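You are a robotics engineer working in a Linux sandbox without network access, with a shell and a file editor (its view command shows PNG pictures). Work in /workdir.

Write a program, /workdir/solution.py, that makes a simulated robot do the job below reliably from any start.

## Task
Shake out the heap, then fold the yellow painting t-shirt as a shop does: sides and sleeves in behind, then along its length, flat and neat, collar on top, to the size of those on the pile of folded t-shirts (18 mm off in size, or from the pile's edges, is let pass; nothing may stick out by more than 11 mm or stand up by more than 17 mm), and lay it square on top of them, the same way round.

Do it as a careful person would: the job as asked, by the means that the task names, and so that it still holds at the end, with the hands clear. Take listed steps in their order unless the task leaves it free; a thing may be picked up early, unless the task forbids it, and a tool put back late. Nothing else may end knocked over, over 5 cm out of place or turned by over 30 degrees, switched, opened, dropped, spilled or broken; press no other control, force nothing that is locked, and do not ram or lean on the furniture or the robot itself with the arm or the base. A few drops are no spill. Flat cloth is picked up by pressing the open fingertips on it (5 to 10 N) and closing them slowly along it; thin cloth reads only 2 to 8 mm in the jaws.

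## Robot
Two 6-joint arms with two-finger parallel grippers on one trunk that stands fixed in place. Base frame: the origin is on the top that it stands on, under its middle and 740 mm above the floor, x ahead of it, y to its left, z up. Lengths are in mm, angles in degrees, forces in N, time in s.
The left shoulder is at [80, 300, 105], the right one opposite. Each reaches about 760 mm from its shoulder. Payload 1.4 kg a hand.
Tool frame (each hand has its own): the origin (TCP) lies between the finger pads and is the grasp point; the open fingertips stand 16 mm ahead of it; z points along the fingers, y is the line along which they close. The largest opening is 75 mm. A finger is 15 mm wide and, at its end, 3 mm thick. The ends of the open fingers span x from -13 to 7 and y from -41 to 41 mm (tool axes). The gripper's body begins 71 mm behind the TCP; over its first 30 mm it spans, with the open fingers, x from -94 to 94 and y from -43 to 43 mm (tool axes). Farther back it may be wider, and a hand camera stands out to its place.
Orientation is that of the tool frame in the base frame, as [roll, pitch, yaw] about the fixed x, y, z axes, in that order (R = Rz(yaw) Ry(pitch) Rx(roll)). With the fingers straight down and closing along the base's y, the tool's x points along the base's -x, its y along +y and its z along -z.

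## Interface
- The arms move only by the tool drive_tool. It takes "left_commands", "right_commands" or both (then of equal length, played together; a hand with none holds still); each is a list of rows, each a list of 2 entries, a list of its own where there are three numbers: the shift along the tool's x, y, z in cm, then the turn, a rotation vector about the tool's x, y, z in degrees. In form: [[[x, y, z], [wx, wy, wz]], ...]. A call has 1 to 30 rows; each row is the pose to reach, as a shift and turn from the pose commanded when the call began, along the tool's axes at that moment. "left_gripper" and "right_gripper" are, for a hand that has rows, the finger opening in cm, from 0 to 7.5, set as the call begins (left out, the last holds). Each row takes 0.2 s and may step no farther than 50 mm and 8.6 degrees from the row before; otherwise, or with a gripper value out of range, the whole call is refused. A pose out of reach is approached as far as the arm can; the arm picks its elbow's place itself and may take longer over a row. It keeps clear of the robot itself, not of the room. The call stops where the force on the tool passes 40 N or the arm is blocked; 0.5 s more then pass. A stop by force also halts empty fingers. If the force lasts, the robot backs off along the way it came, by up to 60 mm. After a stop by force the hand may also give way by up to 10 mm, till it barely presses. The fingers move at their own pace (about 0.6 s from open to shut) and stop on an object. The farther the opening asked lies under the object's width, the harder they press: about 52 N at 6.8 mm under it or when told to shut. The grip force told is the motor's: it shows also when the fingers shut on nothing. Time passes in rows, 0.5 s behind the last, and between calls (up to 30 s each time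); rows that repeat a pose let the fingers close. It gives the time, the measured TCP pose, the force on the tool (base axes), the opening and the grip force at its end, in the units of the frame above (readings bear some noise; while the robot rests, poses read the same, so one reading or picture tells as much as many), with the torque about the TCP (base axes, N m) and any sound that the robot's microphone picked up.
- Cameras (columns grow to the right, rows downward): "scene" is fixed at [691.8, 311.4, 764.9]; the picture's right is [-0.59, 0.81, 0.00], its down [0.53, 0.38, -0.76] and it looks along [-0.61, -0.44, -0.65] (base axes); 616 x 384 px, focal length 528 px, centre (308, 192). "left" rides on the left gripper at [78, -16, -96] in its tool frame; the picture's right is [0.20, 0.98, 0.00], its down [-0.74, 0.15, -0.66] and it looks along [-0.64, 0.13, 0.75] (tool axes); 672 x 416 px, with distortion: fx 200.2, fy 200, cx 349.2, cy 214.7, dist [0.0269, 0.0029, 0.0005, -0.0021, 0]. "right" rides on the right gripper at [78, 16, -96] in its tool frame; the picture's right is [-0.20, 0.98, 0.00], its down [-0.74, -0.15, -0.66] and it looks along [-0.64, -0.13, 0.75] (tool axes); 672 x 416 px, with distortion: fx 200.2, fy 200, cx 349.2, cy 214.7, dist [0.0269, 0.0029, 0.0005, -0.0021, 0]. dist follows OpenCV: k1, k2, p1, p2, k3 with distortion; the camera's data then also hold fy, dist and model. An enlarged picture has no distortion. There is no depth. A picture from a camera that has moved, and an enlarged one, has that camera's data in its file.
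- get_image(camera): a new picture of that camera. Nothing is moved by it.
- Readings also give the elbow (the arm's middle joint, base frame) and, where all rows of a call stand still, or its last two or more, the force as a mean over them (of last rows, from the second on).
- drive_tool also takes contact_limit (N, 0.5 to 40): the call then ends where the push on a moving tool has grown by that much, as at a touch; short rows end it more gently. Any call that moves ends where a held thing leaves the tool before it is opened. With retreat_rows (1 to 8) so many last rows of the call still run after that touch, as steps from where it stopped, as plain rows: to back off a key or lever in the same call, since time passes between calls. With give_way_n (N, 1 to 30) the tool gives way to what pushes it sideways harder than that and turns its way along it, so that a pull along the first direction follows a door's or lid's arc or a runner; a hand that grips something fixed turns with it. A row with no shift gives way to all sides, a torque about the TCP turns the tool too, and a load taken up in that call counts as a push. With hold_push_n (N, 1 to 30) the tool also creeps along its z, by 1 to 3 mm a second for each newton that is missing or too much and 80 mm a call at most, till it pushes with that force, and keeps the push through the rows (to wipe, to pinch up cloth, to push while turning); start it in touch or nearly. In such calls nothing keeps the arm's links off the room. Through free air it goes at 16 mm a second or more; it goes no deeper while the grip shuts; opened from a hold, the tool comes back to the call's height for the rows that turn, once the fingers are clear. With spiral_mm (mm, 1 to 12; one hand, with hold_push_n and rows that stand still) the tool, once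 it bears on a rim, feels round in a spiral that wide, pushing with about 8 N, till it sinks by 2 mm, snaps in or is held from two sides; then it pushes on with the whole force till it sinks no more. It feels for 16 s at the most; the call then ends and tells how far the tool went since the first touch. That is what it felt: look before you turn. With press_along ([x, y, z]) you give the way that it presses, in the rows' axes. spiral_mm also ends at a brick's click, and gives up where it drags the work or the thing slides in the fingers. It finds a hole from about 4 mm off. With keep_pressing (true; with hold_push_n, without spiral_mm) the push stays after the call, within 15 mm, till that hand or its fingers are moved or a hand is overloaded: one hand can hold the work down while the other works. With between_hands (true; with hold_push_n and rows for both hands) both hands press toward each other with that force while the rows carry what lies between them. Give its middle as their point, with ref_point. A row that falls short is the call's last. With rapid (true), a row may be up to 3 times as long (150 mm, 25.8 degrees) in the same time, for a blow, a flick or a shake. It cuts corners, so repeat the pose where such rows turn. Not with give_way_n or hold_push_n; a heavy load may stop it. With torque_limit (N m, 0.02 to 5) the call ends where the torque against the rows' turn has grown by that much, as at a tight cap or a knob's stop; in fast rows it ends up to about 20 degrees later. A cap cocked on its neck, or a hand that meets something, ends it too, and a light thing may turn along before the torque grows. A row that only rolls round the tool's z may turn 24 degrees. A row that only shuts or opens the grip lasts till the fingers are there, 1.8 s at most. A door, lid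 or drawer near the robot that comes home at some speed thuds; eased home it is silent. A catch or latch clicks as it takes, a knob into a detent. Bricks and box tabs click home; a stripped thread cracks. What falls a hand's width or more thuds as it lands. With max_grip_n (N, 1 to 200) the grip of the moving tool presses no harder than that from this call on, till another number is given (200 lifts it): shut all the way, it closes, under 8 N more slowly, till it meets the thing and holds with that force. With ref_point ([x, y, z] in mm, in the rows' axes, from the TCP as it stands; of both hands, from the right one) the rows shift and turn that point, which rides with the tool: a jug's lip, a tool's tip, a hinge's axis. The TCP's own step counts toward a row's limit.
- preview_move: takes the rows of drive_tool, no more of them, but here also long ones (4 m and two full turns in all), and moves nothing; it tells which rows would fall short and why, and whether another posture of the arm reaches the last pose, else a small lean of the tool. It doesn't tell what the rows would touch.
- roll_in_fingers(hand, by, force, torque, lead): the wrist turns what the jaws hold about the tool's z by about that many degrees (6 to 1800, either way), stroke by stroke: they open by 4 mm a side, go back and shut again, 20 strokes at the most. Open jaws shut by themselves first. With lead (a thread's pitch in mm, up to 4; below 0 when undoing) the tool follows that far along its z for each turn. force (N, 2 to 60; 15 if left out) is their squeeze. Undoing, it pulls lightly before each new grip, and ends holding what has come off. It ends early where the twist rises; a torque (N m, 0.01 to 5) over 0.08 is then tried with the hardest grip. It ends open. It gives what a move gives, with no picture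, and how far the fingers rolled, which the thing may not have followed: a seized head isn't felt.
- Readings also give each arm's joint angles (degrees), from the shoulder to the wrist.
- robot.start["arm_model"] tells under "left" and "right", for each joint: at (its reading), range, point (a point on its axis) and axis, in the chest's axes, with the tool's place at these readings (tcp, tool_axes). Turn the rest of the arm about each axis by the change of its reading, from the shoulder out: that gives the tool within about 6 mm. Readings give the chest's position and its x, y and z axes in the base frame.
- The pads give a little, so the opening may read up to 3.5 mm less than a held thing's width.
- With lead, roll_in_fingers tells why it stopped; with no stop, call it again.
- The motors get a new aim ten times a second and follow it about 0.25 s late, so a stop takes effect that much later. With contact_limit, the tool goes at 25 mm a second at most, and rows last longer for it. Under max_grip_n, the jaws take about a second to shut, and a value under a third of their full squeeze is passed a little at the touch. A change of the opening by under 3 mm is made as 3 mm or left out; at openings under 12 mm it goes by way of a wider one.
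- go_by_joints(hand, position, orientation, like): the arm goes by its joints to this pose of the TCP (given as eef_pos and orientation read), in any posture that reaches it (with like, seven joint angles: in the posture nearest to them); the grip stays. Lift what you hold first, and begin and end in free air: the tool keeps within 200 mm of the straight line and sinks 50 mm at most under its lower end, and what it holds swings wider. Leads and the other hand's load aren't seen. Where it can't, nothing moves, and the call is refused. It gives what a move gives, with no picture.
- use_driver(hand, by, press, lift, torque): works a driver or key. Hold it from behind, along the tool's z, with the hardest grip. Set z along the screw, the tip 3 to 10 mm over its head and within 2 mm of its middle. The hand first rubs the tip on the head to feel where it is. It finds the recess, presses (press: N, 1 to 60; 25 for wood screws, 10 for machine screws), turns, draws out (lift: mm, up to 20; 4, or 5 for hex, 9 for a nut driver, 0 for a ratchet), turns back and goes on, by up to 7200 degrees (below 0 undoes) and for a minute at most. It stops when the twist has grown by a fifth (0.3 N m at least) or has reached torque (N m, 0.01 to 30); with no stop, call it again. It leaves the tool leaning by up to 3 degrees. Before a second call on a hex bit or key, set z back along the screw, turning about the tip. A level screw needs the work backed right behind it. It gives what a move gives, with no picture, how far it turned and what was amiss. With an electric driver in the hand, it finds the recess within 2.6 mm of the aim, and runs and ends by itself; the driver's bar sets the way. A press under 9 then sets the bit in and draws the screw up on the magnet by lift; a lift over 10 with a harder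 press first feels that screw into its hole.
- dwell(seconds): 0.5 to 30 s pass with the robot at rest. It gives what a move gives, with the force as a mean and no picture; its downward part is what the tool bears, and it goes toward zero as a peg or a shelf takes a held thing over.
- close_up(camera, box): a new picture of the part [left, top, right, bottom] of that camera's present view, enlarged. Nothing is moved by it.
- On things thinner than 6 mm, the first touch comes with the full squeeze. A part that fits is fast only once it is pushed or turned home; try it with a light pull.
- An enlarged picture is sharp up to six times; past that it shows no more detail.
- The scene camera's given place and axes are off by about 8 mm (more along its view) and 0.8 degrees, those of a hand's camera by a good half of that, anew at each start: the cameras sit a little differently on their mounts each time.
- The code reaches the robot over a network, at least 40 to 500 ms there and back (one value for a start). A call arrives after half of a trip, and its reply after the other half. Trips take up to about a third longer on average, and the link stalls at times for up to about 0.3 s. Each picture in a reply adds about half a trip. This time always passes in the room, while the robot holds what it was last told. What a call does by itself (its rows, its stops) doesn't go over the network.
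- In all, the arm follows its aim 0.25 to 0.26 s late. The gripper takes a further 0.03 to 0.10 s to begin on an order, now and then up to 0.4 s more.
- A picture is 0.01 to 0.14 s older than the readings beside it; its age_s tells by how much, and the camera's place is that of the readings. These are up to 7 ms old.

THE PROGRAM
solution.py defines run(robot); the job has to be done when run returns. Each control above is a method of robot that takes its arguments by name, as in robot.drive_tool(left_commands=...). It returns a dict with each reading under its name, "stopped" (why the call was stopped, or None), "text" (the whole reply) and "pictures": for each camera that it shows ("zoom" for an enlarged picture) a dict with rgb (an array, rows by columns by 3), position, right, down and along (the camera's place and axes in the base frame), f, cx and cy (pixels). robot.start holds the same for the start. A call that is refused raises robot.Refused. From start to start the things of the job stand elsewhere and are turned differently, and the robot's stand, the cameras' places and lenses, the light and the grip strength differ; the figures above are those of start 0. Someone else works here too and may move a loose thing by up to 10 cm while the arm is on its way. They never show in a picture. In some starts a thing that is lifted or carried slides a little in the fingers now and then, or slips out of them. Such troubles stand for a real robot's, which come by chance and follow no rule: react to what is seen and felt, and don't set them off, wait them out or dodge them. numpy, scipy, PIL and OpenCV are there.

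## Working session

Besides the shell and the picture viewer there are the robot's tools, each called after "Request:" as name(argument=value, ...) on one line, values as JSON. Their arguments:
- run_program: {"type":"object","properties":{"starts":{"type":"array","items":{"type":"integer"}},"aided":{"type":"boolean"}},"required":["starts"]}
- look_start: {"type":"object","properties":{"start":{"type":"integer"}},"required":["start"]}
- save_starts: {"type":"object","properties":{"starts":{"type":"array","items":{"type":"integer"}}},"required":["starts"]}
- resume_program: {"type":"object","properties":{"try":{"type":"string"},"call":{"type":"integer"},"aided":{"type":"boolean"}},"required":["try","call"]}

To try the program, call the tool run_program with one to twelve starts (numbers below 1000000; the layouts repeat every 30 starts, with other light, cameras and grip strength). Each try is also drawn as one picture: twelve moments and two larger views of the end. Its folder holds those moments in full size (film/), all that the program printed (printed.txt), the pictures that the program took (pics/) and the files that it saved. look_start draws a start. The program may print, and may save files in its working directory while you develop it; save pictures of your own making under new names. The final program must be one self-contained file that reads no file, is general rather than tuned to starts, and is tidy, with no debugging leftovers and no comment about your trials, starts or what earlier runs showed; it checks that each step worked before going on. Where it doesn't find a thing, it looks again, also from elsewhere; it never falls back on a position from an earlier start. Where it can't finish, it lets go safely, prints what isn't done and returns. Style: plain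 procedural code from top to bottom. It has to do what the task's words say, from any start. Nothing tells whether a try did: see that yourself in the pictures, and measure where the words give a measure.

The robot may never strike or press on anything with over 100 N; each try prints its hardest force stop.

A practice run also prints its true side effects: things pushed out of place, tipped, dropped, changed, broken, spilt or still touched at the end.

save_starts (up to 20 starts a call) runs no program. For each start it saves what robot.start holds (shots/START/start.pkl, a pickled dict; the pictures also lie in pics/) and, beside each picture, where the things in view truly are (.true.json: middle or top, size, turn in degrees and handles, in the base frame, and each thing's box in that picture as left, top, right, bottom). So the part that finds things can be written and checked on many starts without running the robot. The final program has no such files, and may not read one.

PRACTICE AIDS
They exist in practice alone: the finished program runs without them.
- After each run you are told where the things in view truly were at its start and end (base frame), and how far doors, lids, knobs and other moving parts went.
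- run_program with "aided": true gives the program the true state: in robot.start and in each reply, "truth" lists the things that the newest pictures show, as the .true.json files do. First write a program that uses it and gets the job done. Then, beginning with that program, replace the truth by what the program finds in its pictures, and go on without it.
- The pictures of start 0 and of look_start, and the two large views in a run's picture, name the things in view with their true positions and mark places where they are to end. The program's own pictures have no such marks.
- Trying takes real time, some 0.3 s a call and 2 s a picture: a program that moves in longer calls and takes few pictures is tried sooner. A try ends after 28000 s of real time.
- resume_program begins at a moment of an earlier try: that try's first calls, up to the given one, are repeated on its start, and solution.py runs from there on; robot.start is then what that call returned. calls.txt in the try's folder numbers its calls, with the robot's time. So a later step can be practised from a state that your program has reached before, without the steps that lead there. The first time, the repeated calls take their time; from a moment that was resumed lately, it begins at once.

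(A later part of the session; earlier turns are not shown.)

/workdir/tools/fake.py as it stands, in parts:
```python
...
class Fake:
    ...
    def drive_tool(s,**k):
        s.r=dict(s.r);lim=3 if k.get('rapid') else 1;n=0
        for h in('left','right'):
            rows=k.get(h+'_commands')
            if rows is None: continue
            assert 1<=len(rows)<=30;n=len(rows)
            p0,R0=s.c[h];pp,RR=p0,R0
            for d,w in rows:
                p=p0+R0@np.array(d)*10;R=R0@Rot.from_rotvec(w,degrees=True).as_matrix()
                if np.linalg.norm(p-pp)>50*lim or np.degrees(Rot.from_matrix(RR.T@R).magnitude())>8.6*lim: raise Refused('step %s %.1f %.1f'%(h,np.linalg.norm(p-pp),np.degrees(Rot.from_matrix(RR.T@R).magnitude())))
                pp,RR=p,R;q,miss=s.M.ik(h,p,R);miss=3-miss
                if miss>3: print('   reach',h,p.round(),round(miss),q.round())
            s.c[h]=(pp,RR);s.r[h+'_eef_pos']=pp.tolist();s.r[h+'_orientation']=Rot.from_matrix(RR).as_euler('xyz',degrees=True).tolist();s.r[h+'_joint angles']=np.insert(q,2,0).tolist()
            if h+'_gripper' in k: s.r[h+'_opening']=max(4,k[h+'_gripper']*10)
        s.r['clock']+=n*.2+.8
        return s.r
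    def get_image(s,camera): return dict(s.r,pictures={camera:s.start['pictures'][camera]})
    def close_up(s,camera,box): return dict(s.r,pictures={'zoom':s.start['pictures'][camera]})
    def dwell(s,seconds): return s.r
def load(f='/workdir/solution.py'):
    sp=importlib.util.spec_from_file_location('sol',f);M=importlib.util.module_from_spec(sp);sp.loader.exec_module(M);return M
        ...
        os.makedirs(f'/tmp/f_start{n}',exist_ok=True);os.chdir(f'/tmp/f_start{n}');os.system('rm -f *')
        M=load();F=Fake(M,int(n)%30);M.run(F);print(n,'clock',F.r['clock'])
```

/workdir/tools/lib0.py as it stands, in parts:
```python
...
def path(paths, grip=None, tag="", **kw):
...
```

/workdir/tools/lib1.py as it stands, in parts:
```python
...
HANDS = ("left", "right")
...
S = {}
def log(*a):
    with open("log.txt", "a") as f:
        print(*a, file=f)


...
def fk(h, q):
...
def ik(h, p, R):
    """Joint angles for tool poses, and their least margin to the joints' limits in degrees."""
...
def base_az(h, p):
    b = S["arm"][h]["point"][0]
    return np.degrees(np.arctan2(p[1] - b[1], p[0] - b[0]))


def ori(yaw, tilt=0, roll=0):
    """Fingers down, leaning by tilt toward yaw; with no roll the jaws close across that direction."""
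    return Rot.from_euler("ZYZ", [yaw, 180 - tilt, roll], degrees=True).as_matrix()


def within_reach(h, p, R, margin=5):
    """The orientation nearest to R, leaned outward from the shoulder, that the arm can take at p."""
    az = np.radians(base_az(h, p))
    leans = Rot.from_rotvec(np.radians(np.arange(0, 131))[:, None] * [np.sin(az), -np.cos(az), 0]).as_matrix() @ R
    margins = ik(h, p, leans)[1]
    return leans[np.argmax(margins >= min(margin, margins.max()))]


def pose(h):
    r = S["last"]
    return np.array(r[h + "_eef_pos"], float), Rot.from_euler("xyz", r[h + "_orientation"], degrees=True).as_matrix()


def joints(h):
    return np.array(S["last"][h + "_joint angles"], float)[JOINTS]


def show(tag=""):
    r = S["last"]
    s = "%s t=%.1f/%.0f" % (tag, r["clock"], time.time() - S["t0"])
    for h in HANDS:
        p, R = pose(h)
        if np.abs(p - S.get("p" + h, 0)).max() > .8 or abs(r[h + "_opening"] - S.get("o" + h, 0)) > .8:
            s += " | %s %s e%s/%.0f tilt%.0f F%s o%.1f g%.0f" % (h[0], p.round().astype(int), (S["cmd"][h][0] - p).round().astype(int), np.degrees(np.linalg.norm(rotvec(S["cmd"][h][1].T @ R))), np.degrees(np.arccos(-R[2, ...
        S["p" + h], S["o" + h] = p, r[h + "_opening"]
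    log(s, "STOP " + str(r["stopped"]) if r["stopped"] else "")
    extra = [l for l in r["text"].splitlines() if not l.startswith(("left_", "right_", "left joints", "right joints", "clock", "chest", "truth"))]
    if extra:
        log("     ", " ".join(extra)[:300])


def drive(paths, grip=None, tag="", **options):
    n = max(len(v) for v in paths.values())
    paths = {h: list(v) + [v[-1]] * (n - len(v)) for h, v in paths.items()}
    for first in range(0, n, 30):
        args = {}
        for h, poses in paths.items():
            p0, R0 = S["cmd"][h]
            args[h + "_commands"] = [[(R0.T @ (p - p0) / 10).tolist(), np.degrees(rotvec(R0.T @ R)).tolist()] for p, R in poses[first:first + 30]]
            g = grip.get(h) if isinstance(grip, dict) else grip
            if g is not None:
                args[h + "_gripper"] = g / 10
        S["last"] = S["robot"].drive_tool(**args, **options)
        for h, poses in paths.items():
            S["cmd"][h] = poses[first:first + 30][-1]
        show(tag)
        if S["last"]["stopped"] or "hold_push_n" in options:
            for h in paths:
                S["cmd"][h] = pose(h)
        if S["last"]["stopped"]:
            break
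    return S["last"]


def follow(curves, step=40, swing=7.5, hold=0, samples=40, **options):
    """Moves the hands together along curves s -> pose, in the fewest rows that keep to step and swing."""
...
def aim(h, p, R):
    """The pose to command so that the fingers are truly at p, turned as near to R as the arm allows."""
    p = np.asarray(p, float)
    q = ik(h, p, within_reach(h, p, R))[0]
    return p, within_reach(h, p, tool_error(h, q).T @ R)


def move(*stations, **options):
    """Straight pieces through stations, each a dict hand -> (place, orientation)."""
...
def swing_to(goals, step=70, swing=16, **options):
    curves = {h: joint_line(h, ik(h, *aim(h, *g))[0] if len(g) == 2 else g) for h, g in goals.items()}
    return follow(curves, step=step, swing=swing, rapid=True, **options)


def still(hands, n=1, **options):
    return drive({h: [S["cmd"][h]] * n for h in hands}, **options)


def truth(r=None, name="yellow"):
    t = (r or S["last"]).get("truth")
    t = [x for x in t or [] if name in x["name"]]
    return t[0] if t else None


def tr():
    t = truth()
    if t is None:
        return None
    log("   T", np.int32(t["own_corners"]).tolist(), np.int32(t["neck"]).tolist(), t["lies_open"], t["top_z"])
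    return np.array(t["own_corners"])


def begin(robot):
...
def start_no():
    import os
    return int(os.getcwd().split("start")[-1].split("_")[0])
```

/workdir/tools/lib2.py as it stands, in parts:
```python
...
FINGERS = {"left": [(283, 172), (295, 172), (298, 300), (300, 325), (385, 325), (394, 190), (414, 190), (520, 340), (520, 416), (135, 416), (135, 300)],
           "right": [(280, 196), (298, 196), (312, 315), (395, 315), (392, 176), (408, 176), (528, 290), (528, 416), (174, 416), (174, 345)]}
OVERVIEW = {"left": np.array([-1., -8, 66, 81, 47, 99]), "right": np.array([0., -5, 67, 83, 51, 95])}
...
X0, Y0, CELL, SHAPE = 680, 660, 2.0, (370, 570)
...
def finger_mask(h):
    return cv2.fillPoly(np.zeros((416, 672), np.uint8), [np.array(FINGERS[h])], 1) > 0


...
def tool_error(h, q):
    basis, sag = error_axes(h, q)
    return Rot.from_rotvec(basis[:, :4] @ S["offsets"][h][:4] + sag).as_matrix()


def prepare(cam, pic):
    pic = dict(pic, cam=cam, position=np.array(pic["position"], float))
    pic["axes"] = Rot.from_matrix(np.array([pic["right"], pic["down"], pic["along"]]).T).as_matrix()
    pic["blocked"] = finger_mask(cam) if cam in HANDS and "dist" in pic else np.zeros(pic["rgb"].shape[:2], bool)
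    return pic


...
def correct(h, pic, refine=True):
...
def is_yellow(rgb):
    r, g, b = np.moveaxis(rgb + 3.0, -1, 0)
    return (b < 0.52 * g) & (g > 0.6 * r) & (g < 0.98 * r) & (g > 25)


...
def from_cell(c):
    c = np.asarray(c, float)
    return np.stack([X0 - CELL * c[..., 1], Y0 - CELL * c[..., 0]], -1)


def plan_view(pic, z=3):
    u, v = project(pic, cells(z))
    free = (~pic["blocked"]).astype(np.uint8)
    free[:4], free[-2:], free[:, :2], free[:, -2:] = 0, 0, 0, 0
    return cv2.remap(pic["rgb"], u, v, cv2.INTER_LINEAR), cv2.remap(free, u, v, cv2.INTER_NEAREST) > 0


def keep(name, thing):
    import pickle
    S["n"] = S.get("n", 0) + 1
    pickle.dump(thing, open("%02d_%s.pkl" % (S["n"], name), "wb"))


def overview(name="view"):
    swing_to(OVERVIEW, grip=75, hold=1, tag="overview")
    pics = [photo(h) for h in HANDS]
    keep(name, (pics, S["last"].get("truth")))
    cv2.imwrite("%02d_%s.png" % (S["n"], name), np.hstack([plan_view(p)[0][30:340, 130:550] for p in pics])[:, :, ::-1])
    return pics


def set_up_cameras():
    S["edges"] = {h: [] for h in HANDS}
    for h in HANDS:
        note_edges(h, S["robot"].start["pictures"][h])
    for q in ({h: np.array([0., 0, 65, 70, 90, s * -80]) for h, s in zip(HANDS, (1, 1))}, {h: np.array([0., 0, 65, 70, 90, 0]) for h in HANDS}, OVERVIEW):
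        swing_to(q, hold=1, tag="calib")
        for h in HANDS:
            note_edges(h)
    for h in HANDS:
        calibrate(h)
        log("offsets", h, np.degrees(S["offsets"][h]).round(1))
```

View /workdir/view/a.png

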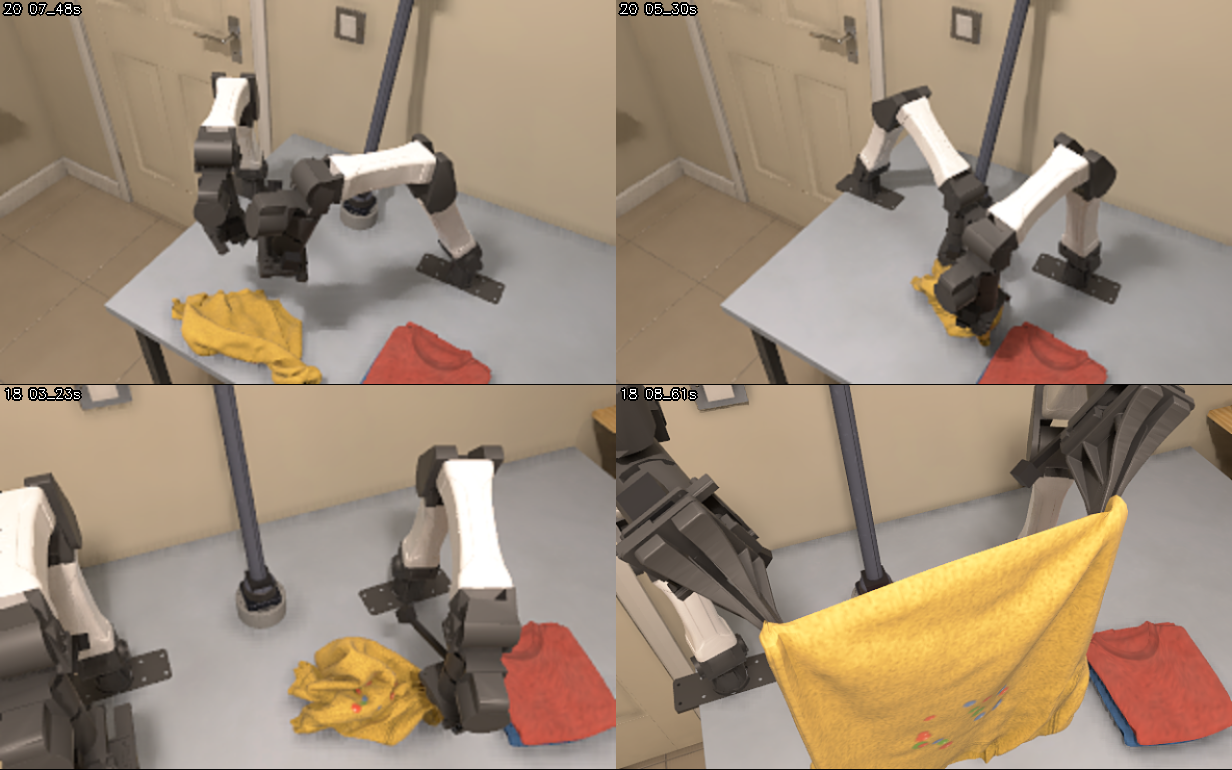

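```bash
cd /workdir; python - <<'E'
import re
s=open('tools/lib1.py').read()
s=s.replace('''        if S["last"]["stopped"] or "hold_push_n" in options:
            for h in paths:
                S["cmd"][h] = pose(h)
        if S["last"]["stopped"]:
            break
    return S["last"]
''','''        cut_short = S["last"]["stopped"] or "out of reach" in S["last"]["text"]
        if cut_short or "hold_push_n" in options:
            settle(paths)
        if cut_short:
            return False
    return True


def settle(hands):
    for h in hands:
        S["cmd"][h] = pose(h)
''')
s=s.replace('''    """The pose to command so that the fingers are truly at p, turned as near to R as the arm allows."""
    p = np.asarray(p, float)
    q = ik(h, p, within_reach(h, p, R))[0]
    return p, within_reach(h, p, tool_error(h, q).T @ R)
''','''    """The pose to command so that the fingertips are truly at p, turned as near to R as the arm allows."""
    p = np.asarray(p, float)
    error = tool_error(h, ik(h, p - TIP * R[:, 2], within_reach(h, p - TIP * R[:, 2], R))[0])
    p = p - TIP * (error @ within_reach(h, p - TIP * R[:, 2], error.T @ R))[:, 2]
    return p, within_reach(h, p, error.T @ R)


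def fingertips(h):
    p, R = pose(h)
    return p + TIP * (tool_error(h, joints(h)) @ R)[:, 2]


def hull_spheres(h, q):
    p, R, _, points = fk(h, q)
    hand = np.array([[0, 0, 0, 22], [0, 0, -45, 35], [50, 0, -90, 46], [0, 0, -95, 46], [-50, 0, -90, 46], [-44, 0, -150, 48], [85, 0, -100, 35]], float)
    links = [np.r_[a + s * (b - a), 48] for a, b in ((points[1], points[2]), (points[2], points[3])) for s in (0.25, 0.5, 0.75, 1)]
    return np.vstack([np.c_[p + hand[:, :3] @ R.T, hand[:, 3]], links, np.r_[points[4], 48]])


def clearance(q):
    a, b = (hull_spheres(h, q[h]) for h in HANDS)
    return (np.linalg.norm(a[:, None, :3] - b[:, :3], axis=2) - a[:, None, 3] - b[:, 3]).min()
''')
s=s.replace('S = {}\n','TIP = 16\nS = {}\n')
s=s.replace('''    log(s, "STOP''','''    s += " c%.0f" % clearance({h: joints(h) for h in HANDS})
    log(s, "STOP''')
open('tools/lib1.py','w').write(s)
s=open('tools/lib2.py').read()
a=s.index('def overview(');b=s.index('def set_up_cameras')
s=s[:a]+'''def merge(pics, z=3):
    """Plan picture and the shirt's outline: what every camera that sees a spot takes for the shirt."""
    yes, no, colour, weight = np.zeros(SHAPE, bool), np.zeros(SHAPE, bool), 0, 0
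    for pic in pics:
        rgb, free = plan_view(pic, z)
        own = fill(is_yellow(rgb.astype(float)) & free)
        yes, no = yes | own, no | (free & ~own)
        colour, weight = colour + rgb * free[..., None].astype(float), weight + free[..., None]
    mask = cv2.morphologyEx((yes & ~no).astype(np.uint8), cv2.MORPH_CLOSE, disc(4))
    return (colour / np.maximum(weight, 1)).astype(np.uint8), fill(mask)


def disc(r):
    return cv2.getStructuringElement(cv2.MORPH_ELLIPSE, (2 * r + 1, 2 * r + 1))


def fill(mask):
    """The largest blob, with its holes filled."""
    outlines = cv2.findContours(mask.astype(np.uint8), cv2.RETR_EXTERNAL, cv2.CHAIN_APPROX_NONE)[0]
    return cv2.drawContours(np.zeros(mask.shape, np.uint8), sorted(outlines, key=cv2.contourArea)[-1:], -1, 1, -1) > 0


def outline(mask):
    return from_cell(max(cv2.findContours(mask.astype(np.uint8), cv2.RETR_EXTERNAL, cv2.CHAIN_APPROX_NONE)[0], key=len)[:, 0])


def overview(name="view"):
    for attempt in range(3):
        arrived = swing_to(OVERVIEW, grip=75, hold=1, tag="overview")
        settle(HANDS)
        if arrived and all(np.abs(joints(h) - OVERVIEW[h]).max() < 8 for h in HANDS):
            break
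        for h in HANDS:
            p, R = fk(h, [0, 10, 65, 70, 90, 0])[:2]
            S["last"] = S["robot"].go_by_joints(hand=h, position=p.tolist(), orientation=Rot.from_matrix(R).as_euler("xyz", degrees=True).tolist())
            show("home")
        settle(HANDS)
    pics = [photo(h) for h in HANDS]
    rgb, mask = merge(pics)
    keep(name, (pics, S["last"].get("truth"), S.get("held")))
    cv2.imwrite("%02d_%s.png" % (S["n"], name), rgb[20:350, 150:550, ::-1])
    log("VIEW", S["n"], name, "area %.2f" % (mask.sum() * CELL ** 2 / 175000))
    tr()
    return mask


'''+s[b:]
s=s.replace('''    return cv2.fillPoly(np.zeros((416, 672), np.uint8), [np.array(FINGERS[h])], 1) > 0''','''    return cv2.dilate(cv2.fillPoly(np.zeros((416, 672), np.uint8), [np.array(FINGERS[h])], 1), disc(4)) > 0''')
open('tools/lib2.py','w').write(s)
E
cat > tools/lib3.py <<'E'


# ---------------------------------------------------------------- handling the cloth

P = dict(depth=-6, opening=36)


def unit(v):
    return np.asarray(v, float) / max(np.linalg.norm(v), 1e-9)


def heading(v):
    return np.degrees(np.arctan2(v[1], v[0]))


def way(angle):
    return np.array([np.cos(np.radians(angle)), np.sin(np.radians(angle))])


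def hand_yaw(h, p, jaw, later=0):
    """Of the two turns of the hand that close the jaws along jaw, the one that leaves the wrist most room."""
    az = base_az(h, p) - later / 2
    return az + (jaw - 90 - az + 90) % 180 - 90


def leaning(yaw, lean=(0, 0)):
    """The hand turned by yaw, its fingers pointing down and, by as many degrees as lean is long, along lean."""
    return Rot.from_rotvec([lean[1], -lean[0], 0], degrees=True).as_matrix() @ ori(yaw)


def opening(h):
    return S["last"][h + "_opening"]


def holds(h):
    return 0.9 < opening(h) < 30


def pinch(targets, z=0):
    """Presses the open fingertips on the cloth and shuts them; targets: hand -> (place, orientation)."""
    def at(height):
        return {h: (np.r_[p, z + height] - max(height, 0) * 0.0 * R[:, 2], R) for h, (p, R) in targets.items()}
    if not swing_to(at(85), grip=P["opening"], tag="over"):
        return []
    settle(targets)
    move(at(45), at(14), at(P["depth"]), step=45, swing=8, hold=1, tag="press")
    still(targets, 1, grip=0, tag="shut")
    return [h for h in targets if holds(h)]


def let_go(hands, away=(0, 0, 70)):
    still(hands, 1, grip=P["opening"], tag="open")
    move({h: (fingertips(h) + away, tool_error(h, joints(h)) @ S["cmd"][h][1]) for h in hands}, step=45, tag="off")


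def shake(hands, d=(110, 0, -20), n=2):
    follow({h: lambda s, a=S["cmd"][h]: (a[0] + np.array(d) * np.sin(s * n * np.pi) ** 2, a[1]) for h in hands}, step=np.linalg.norm(d) / 1.95, rapid=True, tag="shake")


def lag():
    return sum(s * (S["cmd"][h][0] - pose(h)[0])[1] for h, s in zip(HANDS, (1, -1)))


def spread_out(grips, y=-40, x_end=150):
    """Lifts the shirt by two places, draws it taut, shakes it and lays it down, dragging it toward the robot."""
    line = grips["left"][0] - grips["right"][0]
    swivel = (90 - heading(line) + 180) % 360 - 180
    yaws = {h: hand_yaw(h, p, jaw, swivel) for h, (p, jaw) in grips.items()}
    got = pinch({h: (p, ori(yaws[h])) for h, (p, jaw) in grips.items()})
    half = np.linalg.norm(line) / 2 - 8
    yaws = {h: np.clip(yaws[h] + swivel, *limits) for h, limits in zip(HANDS, ((-100, 70), (-70, 100)))}

    def pair(x, z, lean=0):
        return {h: ([x, y + s * half, z], leaning(yaws[h], (lean, 0))) for h, s in zip(HANDS, (1, -1))}
    if got:
        move({h: (np.r_[grips[h][0], 60], S["cmd"][h][1]) for h in HANDS}, grip=0, step=45, tag="lift")
    if all(holds(h) for h in HANDS):
        move(pair(340, 200), pair(380, 380), step=48, swing=8.2, tag="up")
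    while all(holds(h) for h in HANDS) and lag() < 14 and half < 300:
        half += 22
        move(pair(380, 380), hold=1, tag="stretch")
    if all(holds(h) for h in HANDS):
        half -= max(lag() - 10, 0) / 2
        log("half", half)
        move(pair(380, 500), step=48, swing=8.2, tag="high")
        shake(HANDS)
    if all(holds(h) for h in HANDS):
        move(pair(570, 480), pair(570, 330), pair(440, 140, 30), pair(260, 50, 35), pair(x_end, 8, 35), step=48, swing=8.2, tag="lay")
    got = [h for h in HANDS if holds(h)]
    S["held"] = {h: fingertips(h)[:2] for h in got}
    if len(got) == 2:
        half -= max(lag(), 0) / 2
        move(pair(x_end, 4, 35), grip=P["opening"], tag="open")
        move(pair(x_end - 10, 80, 20), step=45, tag="off")
    elif got:
        hang_out(got[0])
    else:
        move({h: (fingertips(h) + [0, 0, 70], S["cmd"][h][1]) for h in HANDS}, grip=P["opening"], tag="off")
    return len(got) == 2


def hang_out(h):
    """Lifts the shirt by one place, shakes it and drags it out across the table."""
    side = 1 if h == "left" else -1
    other = HANDS[h == "left"]
    swing_to({other: np.array([-side * 25., 0, 65, 70, 90, 0])}, grip=75, tag="aside")
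    move({h: ([320, -60, 300], ori(-side * 50))}, {h: ([320, -130 * side - 60, 510], ori(-side * 50))}, step=48, swing=8.2, tag="up")
    shake([h], (0, 110 * side, -20))
    end = np.array([320, -60 + 220 * side, 10])
    move({h: ([320, -60 - 130 * side, 400], ori(-side * 50))}, {h: ([320, -60 + 30 * side, 150], ori(-side * 40))}, {h: (end, ori(-side * 20))}, step=48, swing=8.2, tag="lay")
    S["held"] = {h: end[:2]}
    let_go([h])
E
cat > tools/exp.py <<'E'


def grip_at(mask, p):
    pts = from_cell(np.argwhere(mask)[:, ::-1])
    edge = outline(mask)
    p = edge[np.argmin(np.linalg.norm(edge - p, axis=1))]
    d = unit(pts[np.linalg.norm(pts - p, axis=1) < 50].mean(0) - p)
    inset, turn = P["kind"]
    return p + inset * d, heading(d) + turn


def feasible(grips):
    line = grips["left"][0] - grips["right"][0]
    swivel = (90 - heading(line) + 180) % 360 - 180
    if abs(swivel) > 85:
        return -100
    q = {}
    for h, (p, jaw) in grips.items():
        pose_ = aim(h, np.r_[p, 0], ori(hand_yaw(h, p, jaw, swivel)))
        q[h], margin = ik(h, *pose_)
        if margin < 3 or pose_[1][2, 2] > -0.85 or p[0] > 535:
            return -100
    return min(clearance({h: OVERVIEW[h] + s * (q[h] - OVERVIEW[h]) for h in HANDS}) for s in (0.5, 0.75, 0.9, 1))


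def assign(mask, a, b):
    a, b = grip_at(mask, a), grip_at(mask, b)
    best = max(({"left": a, "right": b}, {"left": b, "right": a}), key=feasible)
    return best if feasible(best) > 10 else None


def corners(mask):
    edge = outline(mask)
    hull = cv2.approxPolyDP(cv2.convexHull(edge.astype(np.float32)), 10, True)[:, 0]
    return hull


def extreme_pairs(mask):
    c = corners(mask)
    held = list((S.get("held") or {}).values())
    out = []
    for i in range(len(c)):
        for j in range(i):
            old = [min([np.linalg.norm(c[k] - p) for p in held] + [999]) < 70 for k in (i, j)]
            depth = 0
            if len(held) == 2:
                n = way(heading(held[0] - held[1]) + 90)
                depth = max(abs((c[k] - held[0]) @ n) for k in (i, j))
            if not all(old):
                out.append((np.linalg.norm(c[i] - c[j]) + 1.5 * depth, c[i], c[j]))
    return [(a, b) for _, a, b in sorted(out, key=lambda t: -t[0])]


def run(robot):
    begin(robot)
    v = start_no()
    P.update(kind=[(22, 90), (14, 0), (24, 0)][v % 3], depth=[-3, -9][v // 3 % 2], opening=[30, 42][v // 6 % 2])
    log(P)
    set_up_cameras()
    last = None
    for cycle in range(6):
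        mask = overview(last or "heap")
        t = truth()
        C, neck = np.array(t["own_corners"])[:, :2], np.array(t["neck"])[:2]
        edge = outline(mask)
        out = [np.linalg.norm(edge - c, axis=1).min() < 35 for c in C]
        options = []
        axis = unit(neck - C[:2].mean(0))
        if np.linalg.norm(neck - C[:2].mean(0)) > 380 and t["lies_open"] > 0.65:
            side = way(heading(axis) + 90)
            sh = []
            for s in (1, -1):
                near = edge[np.abs((edge - neck) @ side - s * 112) < 4]
                if len(near):
                    sh.append(near[np.argmax(near @ axis)])
            if len(sh) == 2:
                options.append(("shoulders", *sh))
        if out[0] and out[1] and np.linalg.norm(C[0] - C[1]) > 230:
            options.append(("hem", C[0], C[1]))
        if cycle and last != "sleeves" and out[2] and out[3] and np.linalg.norm(C[2] - C[3]) > 250:
            options.append(("sleeves", C[2], C[3]))
        options += [("far", a, b) for a, b in extreme_pairs(mask)]
        if last == "shoulders" and S.get("twice"):
            break
        S["twice"] = last == "shoulders"
        for name, a, b in options:
            grips = assign(mask, a, b)
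            log("option", name, a.round(), b.round(), grips and round(feasible(grips)))
            if grips:
                last = name if spread_out(grips, x_end=105 if name == "shoulders" else 125 if name == "hem" else 160) else "one"
                break
        else:
            p, jaw = grip_at(mask, extreme_pairs(mask)[0][0])
            h = "left" if p[1] > 0 else "right"
            swing_to({HANDS[h == "left"]: np.array([0., 0, 65, 70, 90, 0])})
            if pinch({h: (p, ori(hand_yaw(h, p, jaw)))}):
                hang_out(h)
            else:
                let_go([h])
            last = "one"
    else:
        overview(last)
    for h in HANDS:
        keep("zoom", correct(h, prepare(h, robot.close_up(camera=h, box=[130, 0, 610, 297])["pictures"]["zoom"]), False))
E
cat > mk.sh <<'E'
cd /workdir; cat tools/lib1.py tools/lib2.py tools/lib3.py $( [ -f tools/lib4.py ] && echo tools/lib4.py ) tools/exp.py > solution.py
E
sh mk.sh; python - <<'E'
import re
s=open('/workdir/tools/fake.py').read()
s=s.replace("    def get_image(s,camera): return dict(s.r,pictures={camera:s.start['pictures'][camera]})","""    def get_image(s,camera):
        if s.pk:
            pics,T=pickle.load(open(s.pk[min(s.k//2,len(s.pk)-1)],'rb'))[:2];s.k+=1;s.r['truth']=T;s.pic=pics[camera=='right']
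        return dict(s.r,pictures={camera:s.start['pictures'][camera]})""")
s=s.replace("s.M=M;","s.M=M;s.k=0;s.pk=[];")
s=s.replace("M.run(F);","""
        if os.environ.get('PK'):
            import glob;files=sorted(f for f in glob.glob(os.environ['PK']+'/*.pkl') if 'zoom' not in f)
            def photo(h): F.pk=files;F.get_image(h);M.S['last']['truth']=F.r['truth'];return F.pic
            M.photo=photo
        M.run(F);""")
open('/workdir/tools/fake.py','w').write(s)
E
PK=/workdir/runs/008_start10 python tools/fake.py 10; cut -c1-200 /tmp/f_start10/log.txt | head -70
```

```text
   reach left [475. 264. 484.] 3 [-4. 19. 16. 74. 79. 50.]
   reach left [475. 264. 484.] 3 [-4. 19. 16. 74. 79. 50.]
   reach left [229. 262.  52.] 3 [-30. -88. 172.  44.  55.  39.]
   reach left [226. 262.  50.] 15 [ -46. -100.  176.   51.   38.   33.]
   reach left [222. 262.  49.] 19 [ -63. -104.  180.   59.   20.   23.]
   reach left [219. 262.  47.] 10 [-76. -56. 182.  50.   6. -20.]
   reach right [ 179. -341.   40.] 4 [ 91. -69. 167.  89. 134.  -4.]
   reach right [ 170. -341.   38.] 5 [133. -38. 171.  90. 119.  46.]
   reach left [136. 261.   5.] 6 [-151.  108.  129.   76.   74. -100.]
   reach left [132. 261.   3.] 12 [-157.  115.  124.   81.   78.  -94.]
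   reach left [131. 261.   2.] 32 [-177.  122.  120.   83.   87.  -77.]
   reach left [130. 261.   2.] 30 [ 75. 134. 113. 115. 118.  32.]
   reach left [129. 261.   1.] 39 [ 50. 132. 111. 124. 112.  60.]
   reach left [129. 261.   1.] 39 [ 44. 129. 109. 124. 110.  66.]
   reach left [128. 261.   1.] 38 [ 42. 124. 107. 123. 109.  69.]
   reach left [127. 261.   0.] 37 [ 40. 120. 105. 122. 109.  70.]
   reach left [126. 261.  -0.] 35 [ 40. 115. 104. 120. 108.  71.]
   reach left [125. 261.  -1.] 32 [ 39. 110. 104. 117. 108.  72.]
   reach left [124. 261.  -1.] 29 [ 39. 105. 104. 114. 107.  73.]
   reach left [123. 261.  -2.] 26 [ 39.  99. 105. 111. 107.  73.]
   reach left [122. 261.  -2.] 23 [ 38.  93. 106. 108. 107.  74.]
   reach left [121. 261.  -3.] 20 [ 38.  87. 108. 105. 107.  74.]
   reach left [120. 261.  -3.] 16 [ 38.  80. 110. 101. 106.  74.]
   reach left [119. 261.  -4.] 12 [ 38.  74. 112.  97. 106.  75.]
   reach left [118. 261.  -4.] 8 [ 38.  67. 115.  93. 106.  75.]
   reach left [117. 261.  -5.] 4 [ 38.  59. 119.  89. 106.  76.]
   reach left [108. 265.  37.] 12 [-94. -64. 157.  97.  62. -54.]
   reach left [108. 265.  38.] 14 [-119.  -50.  159.   99.   67.  -82.]
   reach left [107. 265.  40.] 11 [-127.  -38.  161.   96.   70.  -91.]
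   reach left [107. 265.  41.] 7 [-131.  -26.  161.   92.   71.  -94.]
   reach right [ 189. -353.   42.] 12 [ 16. -97. 167.  61. 112. -38.]
   reach right [ 180. -353.   39.] 6 [ 87. -62. 169.  91. 148.  53.]
   reach right [ 189. -353.   42.] 12 [ 16. -97. 167.  61. 112. -38.]
   reach right [ 180. -353.   39.] 6 [ 87. -62. 169.  91. 148.  53.]
   reach right [ 189. -353.   42.] 12 [ 16. -97. 167.  61. 112. -38.]
   reach right [ 180. -353.   39.] 6 [ 87. -62. 169.  91. 148.  53.]
   reach right [ 189. -353.   42.] 12 [ 16. -97. 167.  61. 112. -38.]
   reach right [ 180. -353.   39.] 6 [ 87. -62. 169.  91. 148.  53.]
10 clock 227.79999999999984
{'depth': -9, 'opening': 42, 'kind': (14, 0)}
calib t=2.2/0 | l [441 343 352] e[0 0 0]/0 tilt45 F[-1  0  1] o75.0 g0 | r [ 441 -343  352] e[0 0 0]/0 tilt45 F[0 1 1] o75.0 g0 c496 
calib t=4.4/0 | l [416 300 326] e[0 0 0]/0 tilt45 F[-1  0  1] o75.0 g0 | r [ 415 -300  326] e[0 0 0]/0 tilt45 F[0 1 1] o75.0 g0 c504 
calib t=6.8/0 | l [336 160 426] e[0 0 0]/0 tilt56 F[-1  0  1] o75.0 g0 | r [ 349 -161  394] e[0 0 0]/0 tilt50 F[0 1 1] o75.0 g0 c255 
offsets left [-0.2 -1.   0.1  0.6 -0.2 -0.2]
offsets right [ 2.   2.2  0.4 -1.5  0.5 -0.3]
overview t=8.0/0 c255 
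VIEW 1 heap area 0.14
   T [[250, 142, 2], [268, 66, 1], [147, 44, 1], [318, 122, 3]] [192, -30, 2] 0.17 128.0
option far [184. -28.] [314. 170.] 73
over t=10.4/0 | l [306 158 101] e[0 0 0]/0 tilt1 F[-1  0  1] o42.0 g0 | r [190 -15 101] e[0 0 0]/0 tilt2 F[0 1 1] o42.0 g0 c77 
press t=12.0/0 | l [306 158   7] e[0 0 0]/0 tilt1 F[-1  0  1] o42.0 g0 | r [190 -15   7] e[0 0 0]/0 tilt2 F[0 1 1] o42.0 g0 c77 
shut t=13.0/0 | l [306 158   7] e[0 0 0]/0 tilt1 F[-1  0  1] o4.0 g0 | r [190 -15   7] e[0 0 0]/0 tilt2 F[0 1 1] o4.0 g0 c77 
lift t=14.2/0 | l [306 158  76] e[0 0 0]/0 tilt3 F[-1  0  1] o4.0 g0 | r [190 -16  76] e[0 0 0]/0 tilt4 F[0 1 1] o4.0 g0 c87 
up t=17.0/0 | l [370  65 389] e[0 0 0]/0 tilt51 F[-1  0  1] o4.0 g0 | r [ 369 -143  390] e[0 0 0]/0 tilt50 F[0 1 1] o4.0 g0 c163 
stretch t=18.2/1 | l [369  86 389] e[0 0 0]/0 tilt50 F[-1  0  1] o4.0 g0 | r [ 369 -164  390] e[0 0 0]/0 tilt50 F[0 1 1] o4.0 g0 c206 
stretch t=19.4/1 | l [369 107 390] e[0 0 0]/0 tilt50 F[-1  0  1] o4.0 g0 | r [ 369 -185  390] e[0 0 0]/0 tilt50 F[0 1 1] o4.0 g0 c249 
stretch t=20.6/1 | l [369 129 390] e[0 0 0]/0 tilt50 F[-1  0  1] o4.0 g0 | r [ 369 -207  390] e[0 0 0]/0 tilt50 F[0 1 1] o4.0 g0 c291 
stretch t=21.8/1 | l [369 150 390] e[0 0 0]/0 tilt50 F[-1  0  1] o4.0 g0 | r [ 368 -228  390] e[0 0 0]/0 tilt50 F[0 1 1] o4.0 g0 c330 
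stretch t=23.0/1 | l [368 171 390] e[0 0 0]/0 tilt50 F[-1  0  1] o4.0 g0 | r [ 368 -249  390] e[0 0 0]/0 tilt50 F[0 1 1] o4.0 g0 c366 
stretch t=24.2/1 | l [368 193 390] e[0 0 0]/0 tilt50 F[-1  0  1] o4.0 g0 | r [ 368 -270  390] e[0 0 0]/0 tilt50 F[0 1 1] o4.0 g0 c401 
stretch t=25.4/1 | l [368 214 390] e[0 0 0]/0 tilt50 F[-1  0  1] o4.0 g0 | r [ 368 -292  391] e[0 0 0]/0 tilt50 F[0 1 1] o4.0 g0 c435 
stretch t=26.6/1 | l [368 235 390] e[0 0 0]/0 tilt50 F[-1  0  1] o4.0 g0 | r [ 368 -313  391] e[0 0 0]/0 tilt50 F[0 1 1] o4.0 g0 c467 
stretch t=27.8/1 | l [368 256 390] e[0 0 0]/0 tilt50 F[-1  0  1] o4.0 g0 | r [ 368 -334  391] e[0 0 0]/0 tilt50 F[0 1 1] o4.0 g0 c495 
stretch t=29.0/1 | l [367 278 390] e[0 0 0]/0 tilt50 F[-1  0  1] o4.0 g0 | r [ 368 -355  391] e[0 0 0]/0 tilt50 F[0 1 1] o4.0 g0 c505 
half 316.5120574149228
high t=30.6/1 | l [364 278 503] e[0 0 0]/0 tilt75 F[-1  0  1] o4.0 g0 | r [ 365 -355  504] e[0 0 0]/0 tilt75 F[0 1 1] o4.0 g0 c504 
shake t=33.0/1 c504 
lay t=37.6/1 | l [151 277  21] e[0 0 0]/0 tilt33 F[-1  0  1] o4.0 g0 | r [ 151 -357   21] e[0 0 0]/0 tilt36 F[0 1 1] o4.0 g0 c311 
open t=38.6/1 | l [151 277  17] e[0 0 0]/0 tilt33 F[-1  0  1] o42.0 g0 | r [ 151 -357   17] e[0 0 0]/0 tilt36 F[0 1 1] o42.0 g0 c311 
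off t=40.0/1 | l [145 277  95] e[0 0 0]/0 tilt18 F[-1  0  1] o42.0 g0 | r [ 145 -357   95] e[0 0 0]/0 tilt21 F[0 1 1] o42.0 g0 c409 
overview t=42.4/1 | l [336 160 426] e[0 0 0]/0 tilt56 F[-1  0  1] o75.0 g0 | r [ 349 -161  394] e[0 0 0]/0 tilt50 F[0 1 1] o75.0 g0 c255 
VIEW 2 far area 0.60
   T [[220, 197, 5], [205, -140, 13], [477, -230, 4], [467, 172, 8]] [332, -5, 2] 0.6 46.0
option hem [220. 197.] [ 205. -140.] 111
over t=46.0/1 | l [236 182 101] e[0 0 0]/0 tilt2 F[-1  0  1] o42.0 g0 | r [ 219 -129  101] e[0 0 0]/0 tilt2 F[0 1 1] o42.0 g0 c118 
press t=47.6/1 | l [236 182   7] e[0 0 0]/0 tilt2 F[-1  0  1] o42.0 g0 | r [ 219 -129    7] e[0 0 0]/0 tilt2 F[0 1 1] o42.0 g0 c118 
shut t=48.6/1 | l [236 182   7] e[0 0 0]/0 tilt2 F[-1  0  1] o4.0 g0 | r [ 219 -129    7] e[0 0 0]/0 tilt2 F[0 1 1] o4.0 g0 c118 
lift t=49.8/1 | l [236 182  76] e[0 0 0]/0 tilt3 F[-1  0  1] o4.0 g0 | r [ 218 -129   76] e[0 0 0]/0 tilt3 F[0 1 1] o4.0 g0 c120 
up t=52.4/1 | l [370 114 391] e[0 0 0]/0 tilt46 F[-1  0  1] o4.0 g0 | r [ 370 -192  391] e[0 0 0]/0 tilt46 F[0 1 1] o4.0 g0 c178 
stretch t=53.6/1 | l [370 135 391] e[0 0 0]/0 tilt46 F[-1  0  1] o4.0 g0 | r [ 370 -213  392] e[0 0 0]/0 tilt46 F[0 1 1] o4.0 g0 c212 
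stretch t=54.8/1 | l [369 157 390] e[0 0 0]/0 tilt46 F[-1  0  1] o4.0 g0 | r [ 369 -235  392] e[0 0 0]/0 tilt46 F[0 1 1] o4.0 g0 c247 
stretch t=56.0/1 | l [369 178 390] e[0 0 0]/0 tilt47 F[-1  0  1] o4.0 g0 | r [ 369 -256  392] e[0 0 0]/0 tilt45 F[0 1 1] o4.0 g0 c281 
stretch t=57.2/1 | l [369 199 390] e[0 0 0]/0 tilt47 F[-1  0  1] o4.0 g0 | r [ 369 -277  392] e[0 0 0]/0 tilt45 F[0 1 1] o4.0 g0 c315 
stretch t=58.4/1 | l [368 221 390] e[0 0 0]/0 tilt48 F[-1  0  1] o4.0 g0 | r [ 369 -298  392] e[0 0 0]/0 tilt45 F[0 1 1] o4.0 g0 c349 
stretch t=59.6/1 | l [368 242 390] e[0 0 0]/0 tilt48 F[-1  0  1] o4.0 g0 | r [ 369 -320  392] e[0 0 0]/0 tilt45 F[0 1 1] o4.0 g0 c383 
stretch t=60.8/1 | l [368 263 390] e[0 0 0]/0 tilt48 F[-1  0  1] o4.0 g0 | r [ 369 -341  392] e[0 0 0]/0 tilt44 F[0 1 1] o4.0 g0 c417 
half 301.6626377292715
high t=62.2/1 | l [365 264 504] e[0 0 0]/0 tilt71 F[-1  0  1] o4.0 g0 | r [ 366 -341  507] e[0 0 0]/0 tilt64 F[0 1 1] o4.0 g0 c417 
shake t=64.6/1 c417 
lay t=71.4/1 | l [145 261   9] e[0 0 0]/0 tilt124 F[-1  0  1] o4.0 g0 | r [ 143 -341   29] e[0 0 0]/0 tilt47 F[0 1 1] o4.0 g0 c404 
lay t=76.0/1 | l [116 261  -5] e[0 0 0]/0 tilt80 F[-1  0  1] o4.0 g0 | r [ 114 -341   20] e[0 0 0]/0 tilt40 F[0 1 1] o4.0 g0 c344 
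open t=77.0/1 | l [116 261  -9] e[0 0 0]/0 tilt81 F[-1  0  1] o42.0 g0 | r [ 115 -341   16] e[0 0 0]/0 tilt38 F[0 1 1] o42.0 g0 c346 
off t=82.8/1 | l [101 268  76] e[0 0 0]/0 tilt98 F[-1  0  1] o42.0 g0 | r [ 101 -335   83] e[0 0 0]/0 tilt70 F[0 1 1] o42.0 g0 c355 
overview t=87.0/1 | l [336 160 426] e[0 0 0]/0 tilt56 F[-1  0  1] o75.0 g0 | r [ 349 -161  394] e[0 0 0]/0 tilt50 F[0 1 1] o75.0 g0 c255 
VIEW 3 hem area 0.81
   T [[514, 126, 18], [536, -181, 16], [155, -210, 1], [211, 157, 6]] [93, -42, 2] 0.8 34.0
option shoulders [ 150. -150.] [108.  68.] None
option hem [514. 126.] [ 536. -181.] 134
over t=89.6/1 | l [509 123 100] e[0 0 0]/0 tilt14 F[-1  0  1] o42.0 g0 | r [ 523 -173  101] e[0 0 0]/0 tilt12 F[0 1 1] o42.0 g0 c152 
press t=91.2/1 | l [512 122   7] e[0 0 0]/0 tilt5 F[-1  0  1] o42.0 g0 | r [ 526 -172    7] e[0 0 0]/0 tilt3 F[0 1 1] o42.0 g0 c132 
shut t=92.2/1 | l [512 122   7] e[0 0 0]/0 tilt5 F[-1  0  1] o4.0 g0 | r [ 526 -172    7] e[0 0 0]/0 tilt3 F[0 1 1] o4.0 g0 c132 
lift t=93.4/1 | l [510 123  76] e[0 0 0]/0 tilt12 F[-1  0  1] o4.0 g0 | r [ 524 -173   76] e[0 0 0]/0 tilt10 F[0 1 1] o4.0 g0 c150 
up t=96.2/1 | l [369 106 389] e[0 0 0]/0 tilt51 F[-1  0  1] o4.0 g0 | r [ 369 -184  391] e[0 0 0]/0 tilt50 F[0 1 1] o4.0 g0 c220 
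stretch t=97.4/1 | l [369 127 390] e[0 0 0]/0 tilt51 F[-1  0  1] o4.0 g0 | r [ 369 -205  391] e[0 0 0]/0 tilt50 F[0 1 1] o4.0 g0 c254 
stretch t=98.6/1 | l [369 149 390] e[0 0 0]/0 tilt50 F[-1  0  1] o4.0 g0 | r [ 368 -227  391] e[0 0 0]/0 tilt50 F[0 1 1] o4.0 g0 c286 
stretch t=99.8/1 | l [368 170 390] e[0 0 0]/0 tilt50 F[-1  0  1] o4.0 g0 | r [ 368 -248  391] e[0 0 0]/0 tilt49 F[0 1 1] o4.0 g0 c318 
stretch t=101.0/1 | l [368 191 390] e[0 0 0]/0 tilt50 F[-1  0  1] o4.0 g0 | r [ 368 -269  391] e[0 0 0]/0 tilt49 F[0 1 1] o4.0 g0 c350 
stretch t=102.2/1 | l [368 213 390] e[0 0 0]/0 tilt50 F[-1  0  1] o4.0 g0 | r [ 368 -290  391] e[0 0 0]/0 tilt49 F[0 1 1] o4.0 g0 c382 
stretch t=103.4/1 | l [368 234 390] e[0 0 0]/0 tilt50 F[-1  0  1] o4.0 g0 | r [ 368 -311  391] e[0 0 0]/0 tilt49 F[0 1 1] o4.0 g0 c413 
```

```bash
cd /workdir; python - <<'E'
s=open('tools/lib3.py').read()
s=s.replace('''        return {h: ([x, y + s * half, z], leaning(yaws[h], (lean, 0))) for h, s in zip(HANDS, (1, -1))}
''','''        places = {h: np.array([x, y + s * half, z]) for h, s in zip(HANDS, (1, -1))}
        x = max(x, 60 + np.sqrt(max(140 ** 2 - (300 - abs(y) - half) ** 2, 0)))
        return {h: (np.r_[x, p[1:]], easy_lean(h, np.r_[x, p[1:]], yaws[h], (lean, 0))) for h, p in places.items()}
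''')
s=s.replace('''def opening(h):''','''def easy_lean(h, p, yaw, lean):
    """As much of the lean as the arm can give at p without strain."""
    for share in (1, 0.8, 0.6, 0.4, 0.2):
        R = leaning(yaw, share * np.asarray(lean, float))
        q, margin = ik(h, p - TIP * R[:, 2], within_reach(h, p - TIP * R[:, 2], R))
        if margin > 4 and q[1] > -55 and abs(q[0]) < 95 and q[2] < 160:
            return R
    return ori(yaw)


def opening(h):''')
s=s.replace("half < 300","half < 255")
open('tools/lib3.py','w').write(s)
s=open('tools/exp.py').read()
s=s.replace("> 10 else None","> -15 else None").replace("grips and round(feasible(grips))","grips and round(feasible(grips))")
open('tools/exp.py','w').write(s)
s=open('tools/fake.py').read()
s=s.replace("s.c[h]=(pp,RR);s.r[h+'_eef_pos']=pp.tolist();","s.c[h]=(pp,RR);pp=pp.copy();pp[1]-=(8*(1 if h=='left' else -1) if abs(pp[1]+40)>175 and s.r[h+'_opening']<10 and pp[2]>300 else 0);s.r[h+'_eef_pos']=pp.tolist();")
open('tools/fake.py','w').write(s)
E
sh mk.sh; PK=/workdir/runs/008_start10 python tools/fake.py 10 11 9 | tail -20; grep -E "option|lay|half" /tmp/f_start10/log.txt | cut -c1-200 | head -30
```

```text
11 clock 163.2
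   reach left [476. 150. 483.] 5 [ 20.  23.  14.  68.  86. -18.]
   reach left [476. 150. 483.] 5 [ 20.  23.  14.  68.  86. -18.]
   reach left [477. 140. 486.] 8 [11. 24. 14. 75. 77. 80.]
   reach left [477. 140. 486.] 8 [11. 24. 14. 75. 77. 80.]
   reach right [ 475. -217.  484.] 4 [ 2. 22. 14. 75. 78. 55.]
   reach right [ 475. -217.  484.] 4 [ 2. 22. 14. 75. 78. 55.]
   reach left [477. 140. 486.] 8 [11. 24. 14. 75. 77. 80.]
   reach left [477. 140. 486.] 8 [11. 24. 14. 75. 77. 80.]
   reach right [ 475. -217.  484.] 4 [ 2. 22. 14. 75. 78. 55.]
   reach right [ 475. -217.  484.] 4 [ 2. 22. 14. 75. 78. 55.]
   reach left [477. 140. 486.] 8 [11. 24. 14. 75. 77. 80.]
   reach left [477. 140. 486.] 8 [11. 24. 14. 75. 77. 80.]
   reach right [ 475. -217.  484.] 4 [ 2. 22. 14. 75. 78. 55.]
   reach right [ 475. -217.  484.] 4 [ 2. 22. 14. 75. 78. 55.]
   reach left [477. 140. 486.] 8 [11. 24. 14. 75. 77. 80.]
   reach left [477. 140. 486.] 8 [11. 24. 14. 75. 77. 80.]
   reach right [ 475. -217.  484.] 4 [ 2. 22. 14. 75. 78. 55.]
   reach right [ 475. -217.  484.] 4 [ 2. 22. 14. 75. 78. 55.]
9 clock 152.0
option far [184. -28.] [314. 170.] 73
half 181.51205741492277
lay t=30.4/1 | l [167 142  21] e[0 0 0]/0 tilt34 F[-1  0  1] o4.0 g0 | r [ 167 -222   21] e[0 0 0]/0 tilt35 F[0 1 1] o4.0 g0 c190 
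option hem [220. 197.] [ 205. -140.] 111
half 188.66263772927158
lay t=56.0/1 | l [173 149  22] e[0 0 0]/0 tilt27 F[-1  0  1] o4.0 g0 | r [ 171 -229   21] e[0 0 0]/0 tilt35 F[0 1 1] o4.0 g0 c159 
option shoulders [ 150. -150.] [108.  68.] None
option hem [514. 126.] [ 536. -181.] 134
half 180.14348826169874
lay t=81.8/1 | l [166 140  21] e[0 0 0]/0 tilt35 F[-1  0  1] o4.0 g0 | r [ 166 -220   21] e[0 0 0]/0 tilt35 F[0 1 1] o4.0 g0 c136 
option shoulders [ 150. -150.] [108.  68.] None
option hem [514. 126.] [ 536. -181.] 134
half 180.14348826169868
lay t=107.2/1 | l [166 140  21] e[0 0 0]/0 tilt35 F[-1  0  1] o4.0 g0 | r [ 166 -220   21] e[0 0 0]/0 tilt35 F[0 1 1] o4.0 g0 c136 
option shoulders [ 150. -150.] [108.  68.] None
option hem [514. 126.] [ 536. -181.] 134
half 180.14348826169865
lay t=132.6/2 | l [166 140  21] e[0 0 0]/0 tilt35 F[-1  0  1] o4.0 g0 | r [ 166 -220   21] e[0 0 0]/0 tilt35 F[0 1 1] o4.0 g0 c136 
option shoulders [ 150. -150.] [108.  68.] None
option hem [514. 126.] [ 536. -181.] 134
half 180.14348826169856
lay t=158.0/2 | l [166 140  21] e[0 0 0]/0 tilt35 F[-1  0  1] o4.0 g0 | r [ 166 -220   21] e[0 0 0]/0 tilt35 F[0 1 1] o4.0 g0 c136 
```

```bash
cd /workdir; sed -i 's/d=(110, 0, -20)/d=(-110, 0, -20)/' tools/lib3.py; sh mk.sh; cat > /tmp/t3.py <<'E'
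import sys;sys.path.insert(0,'tools')
import fake,numpy as np
M=fake.load();F=fake.Fake(M,0);M.begin(F)
for jaw in (0,90):
  for L,R in (((120,68),(160,-150)),((100,70),(100,-150)),((500,50),(500,-110)),((300,50),(300,-110))):
    q={}
    for h,p in zip(M.HANDS,(L,R)):
        q[h],mg=M.ik(h,*M.aim(h,np.r_[p,0],M.ori(M.hand_yaw(h,p,jaw))));print(q[h].round(),end=' ')
    a,b=(M.hull_spheres(h,q[h]) for h in M.HANDS)
    D=np.linalg.norm(a[:, None, :3] - b[:, :3], axis=2) - a[:, None, 3] - b[:, 3]
    print(jaw,L,R,[round(M.clearance({h:M.OVERVIEW[h]+s*(q[h]-M.OVERVIEW[h]) for h in q})) for s in (.25,.5,.75,1)],np.unravel_index(D.argmin(),D.shape))
E
python /tmp/t3.py
```

```text
[ 78.   8. 122.  51.  90. -12.] [ 63.  -5. 136.  51.  90. -27.] 0 (120, 68) (160, -150) [144, 81, 2, -23] (np.int64(15), np.int64(15))
[ 82.   7. 123.  51.  90.  -8.] [ 78. -10. 139.  51.  90. -12.] 0 (100, 70) (100, -150) [126, 55, -26, -45] (np.int64(15), np.int64(15))
[ 34.  63.  34.  78.  90. -56.] [ 28.  59.  42.  79.  90. -62.] 0 (500, 50) (500, -110) [213, 204, 102, -52] (np.int64(15), np.int64(15))
[ 51.  28.  95.  57.  90. -39.] [ 44.  19. 108.  53.  90. -46.] 0 (300, 50) (300, -110) [182, 144, 47, -83] (np.int64(15), np.int64(15))
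[ 66.   2. 128.  50.  90.  66.] [ 46.  -8. 138.  51.  90.  46.] 90 (120, 68) (160, -150) [136, 51, 47, 64] (np.int64(15), np.int64(15))
[ 70.   0. 130.  50.  90.  70.] [ 61. -17. 144.  53.  90.  61.] 90 (100, 70) (100, -150) [120, 29, 29, 49] (np.int64(15), np.int64(15))
[27. 61. 36. 73. 90. 27.] [21. 63. 33. 81. 90. 21.] 90 (500, 50) (500, -110) [191, 136, 104, 52] (np.int64(15), np.int64(15))
[41. 27. 96. 57. 90. 41.] [ 34.  20. 106.  54.  90.  34.] 90 (300, 50) (300, -110) [165, 92, 62, 15] (np.int64(15), np.int64(15))
```

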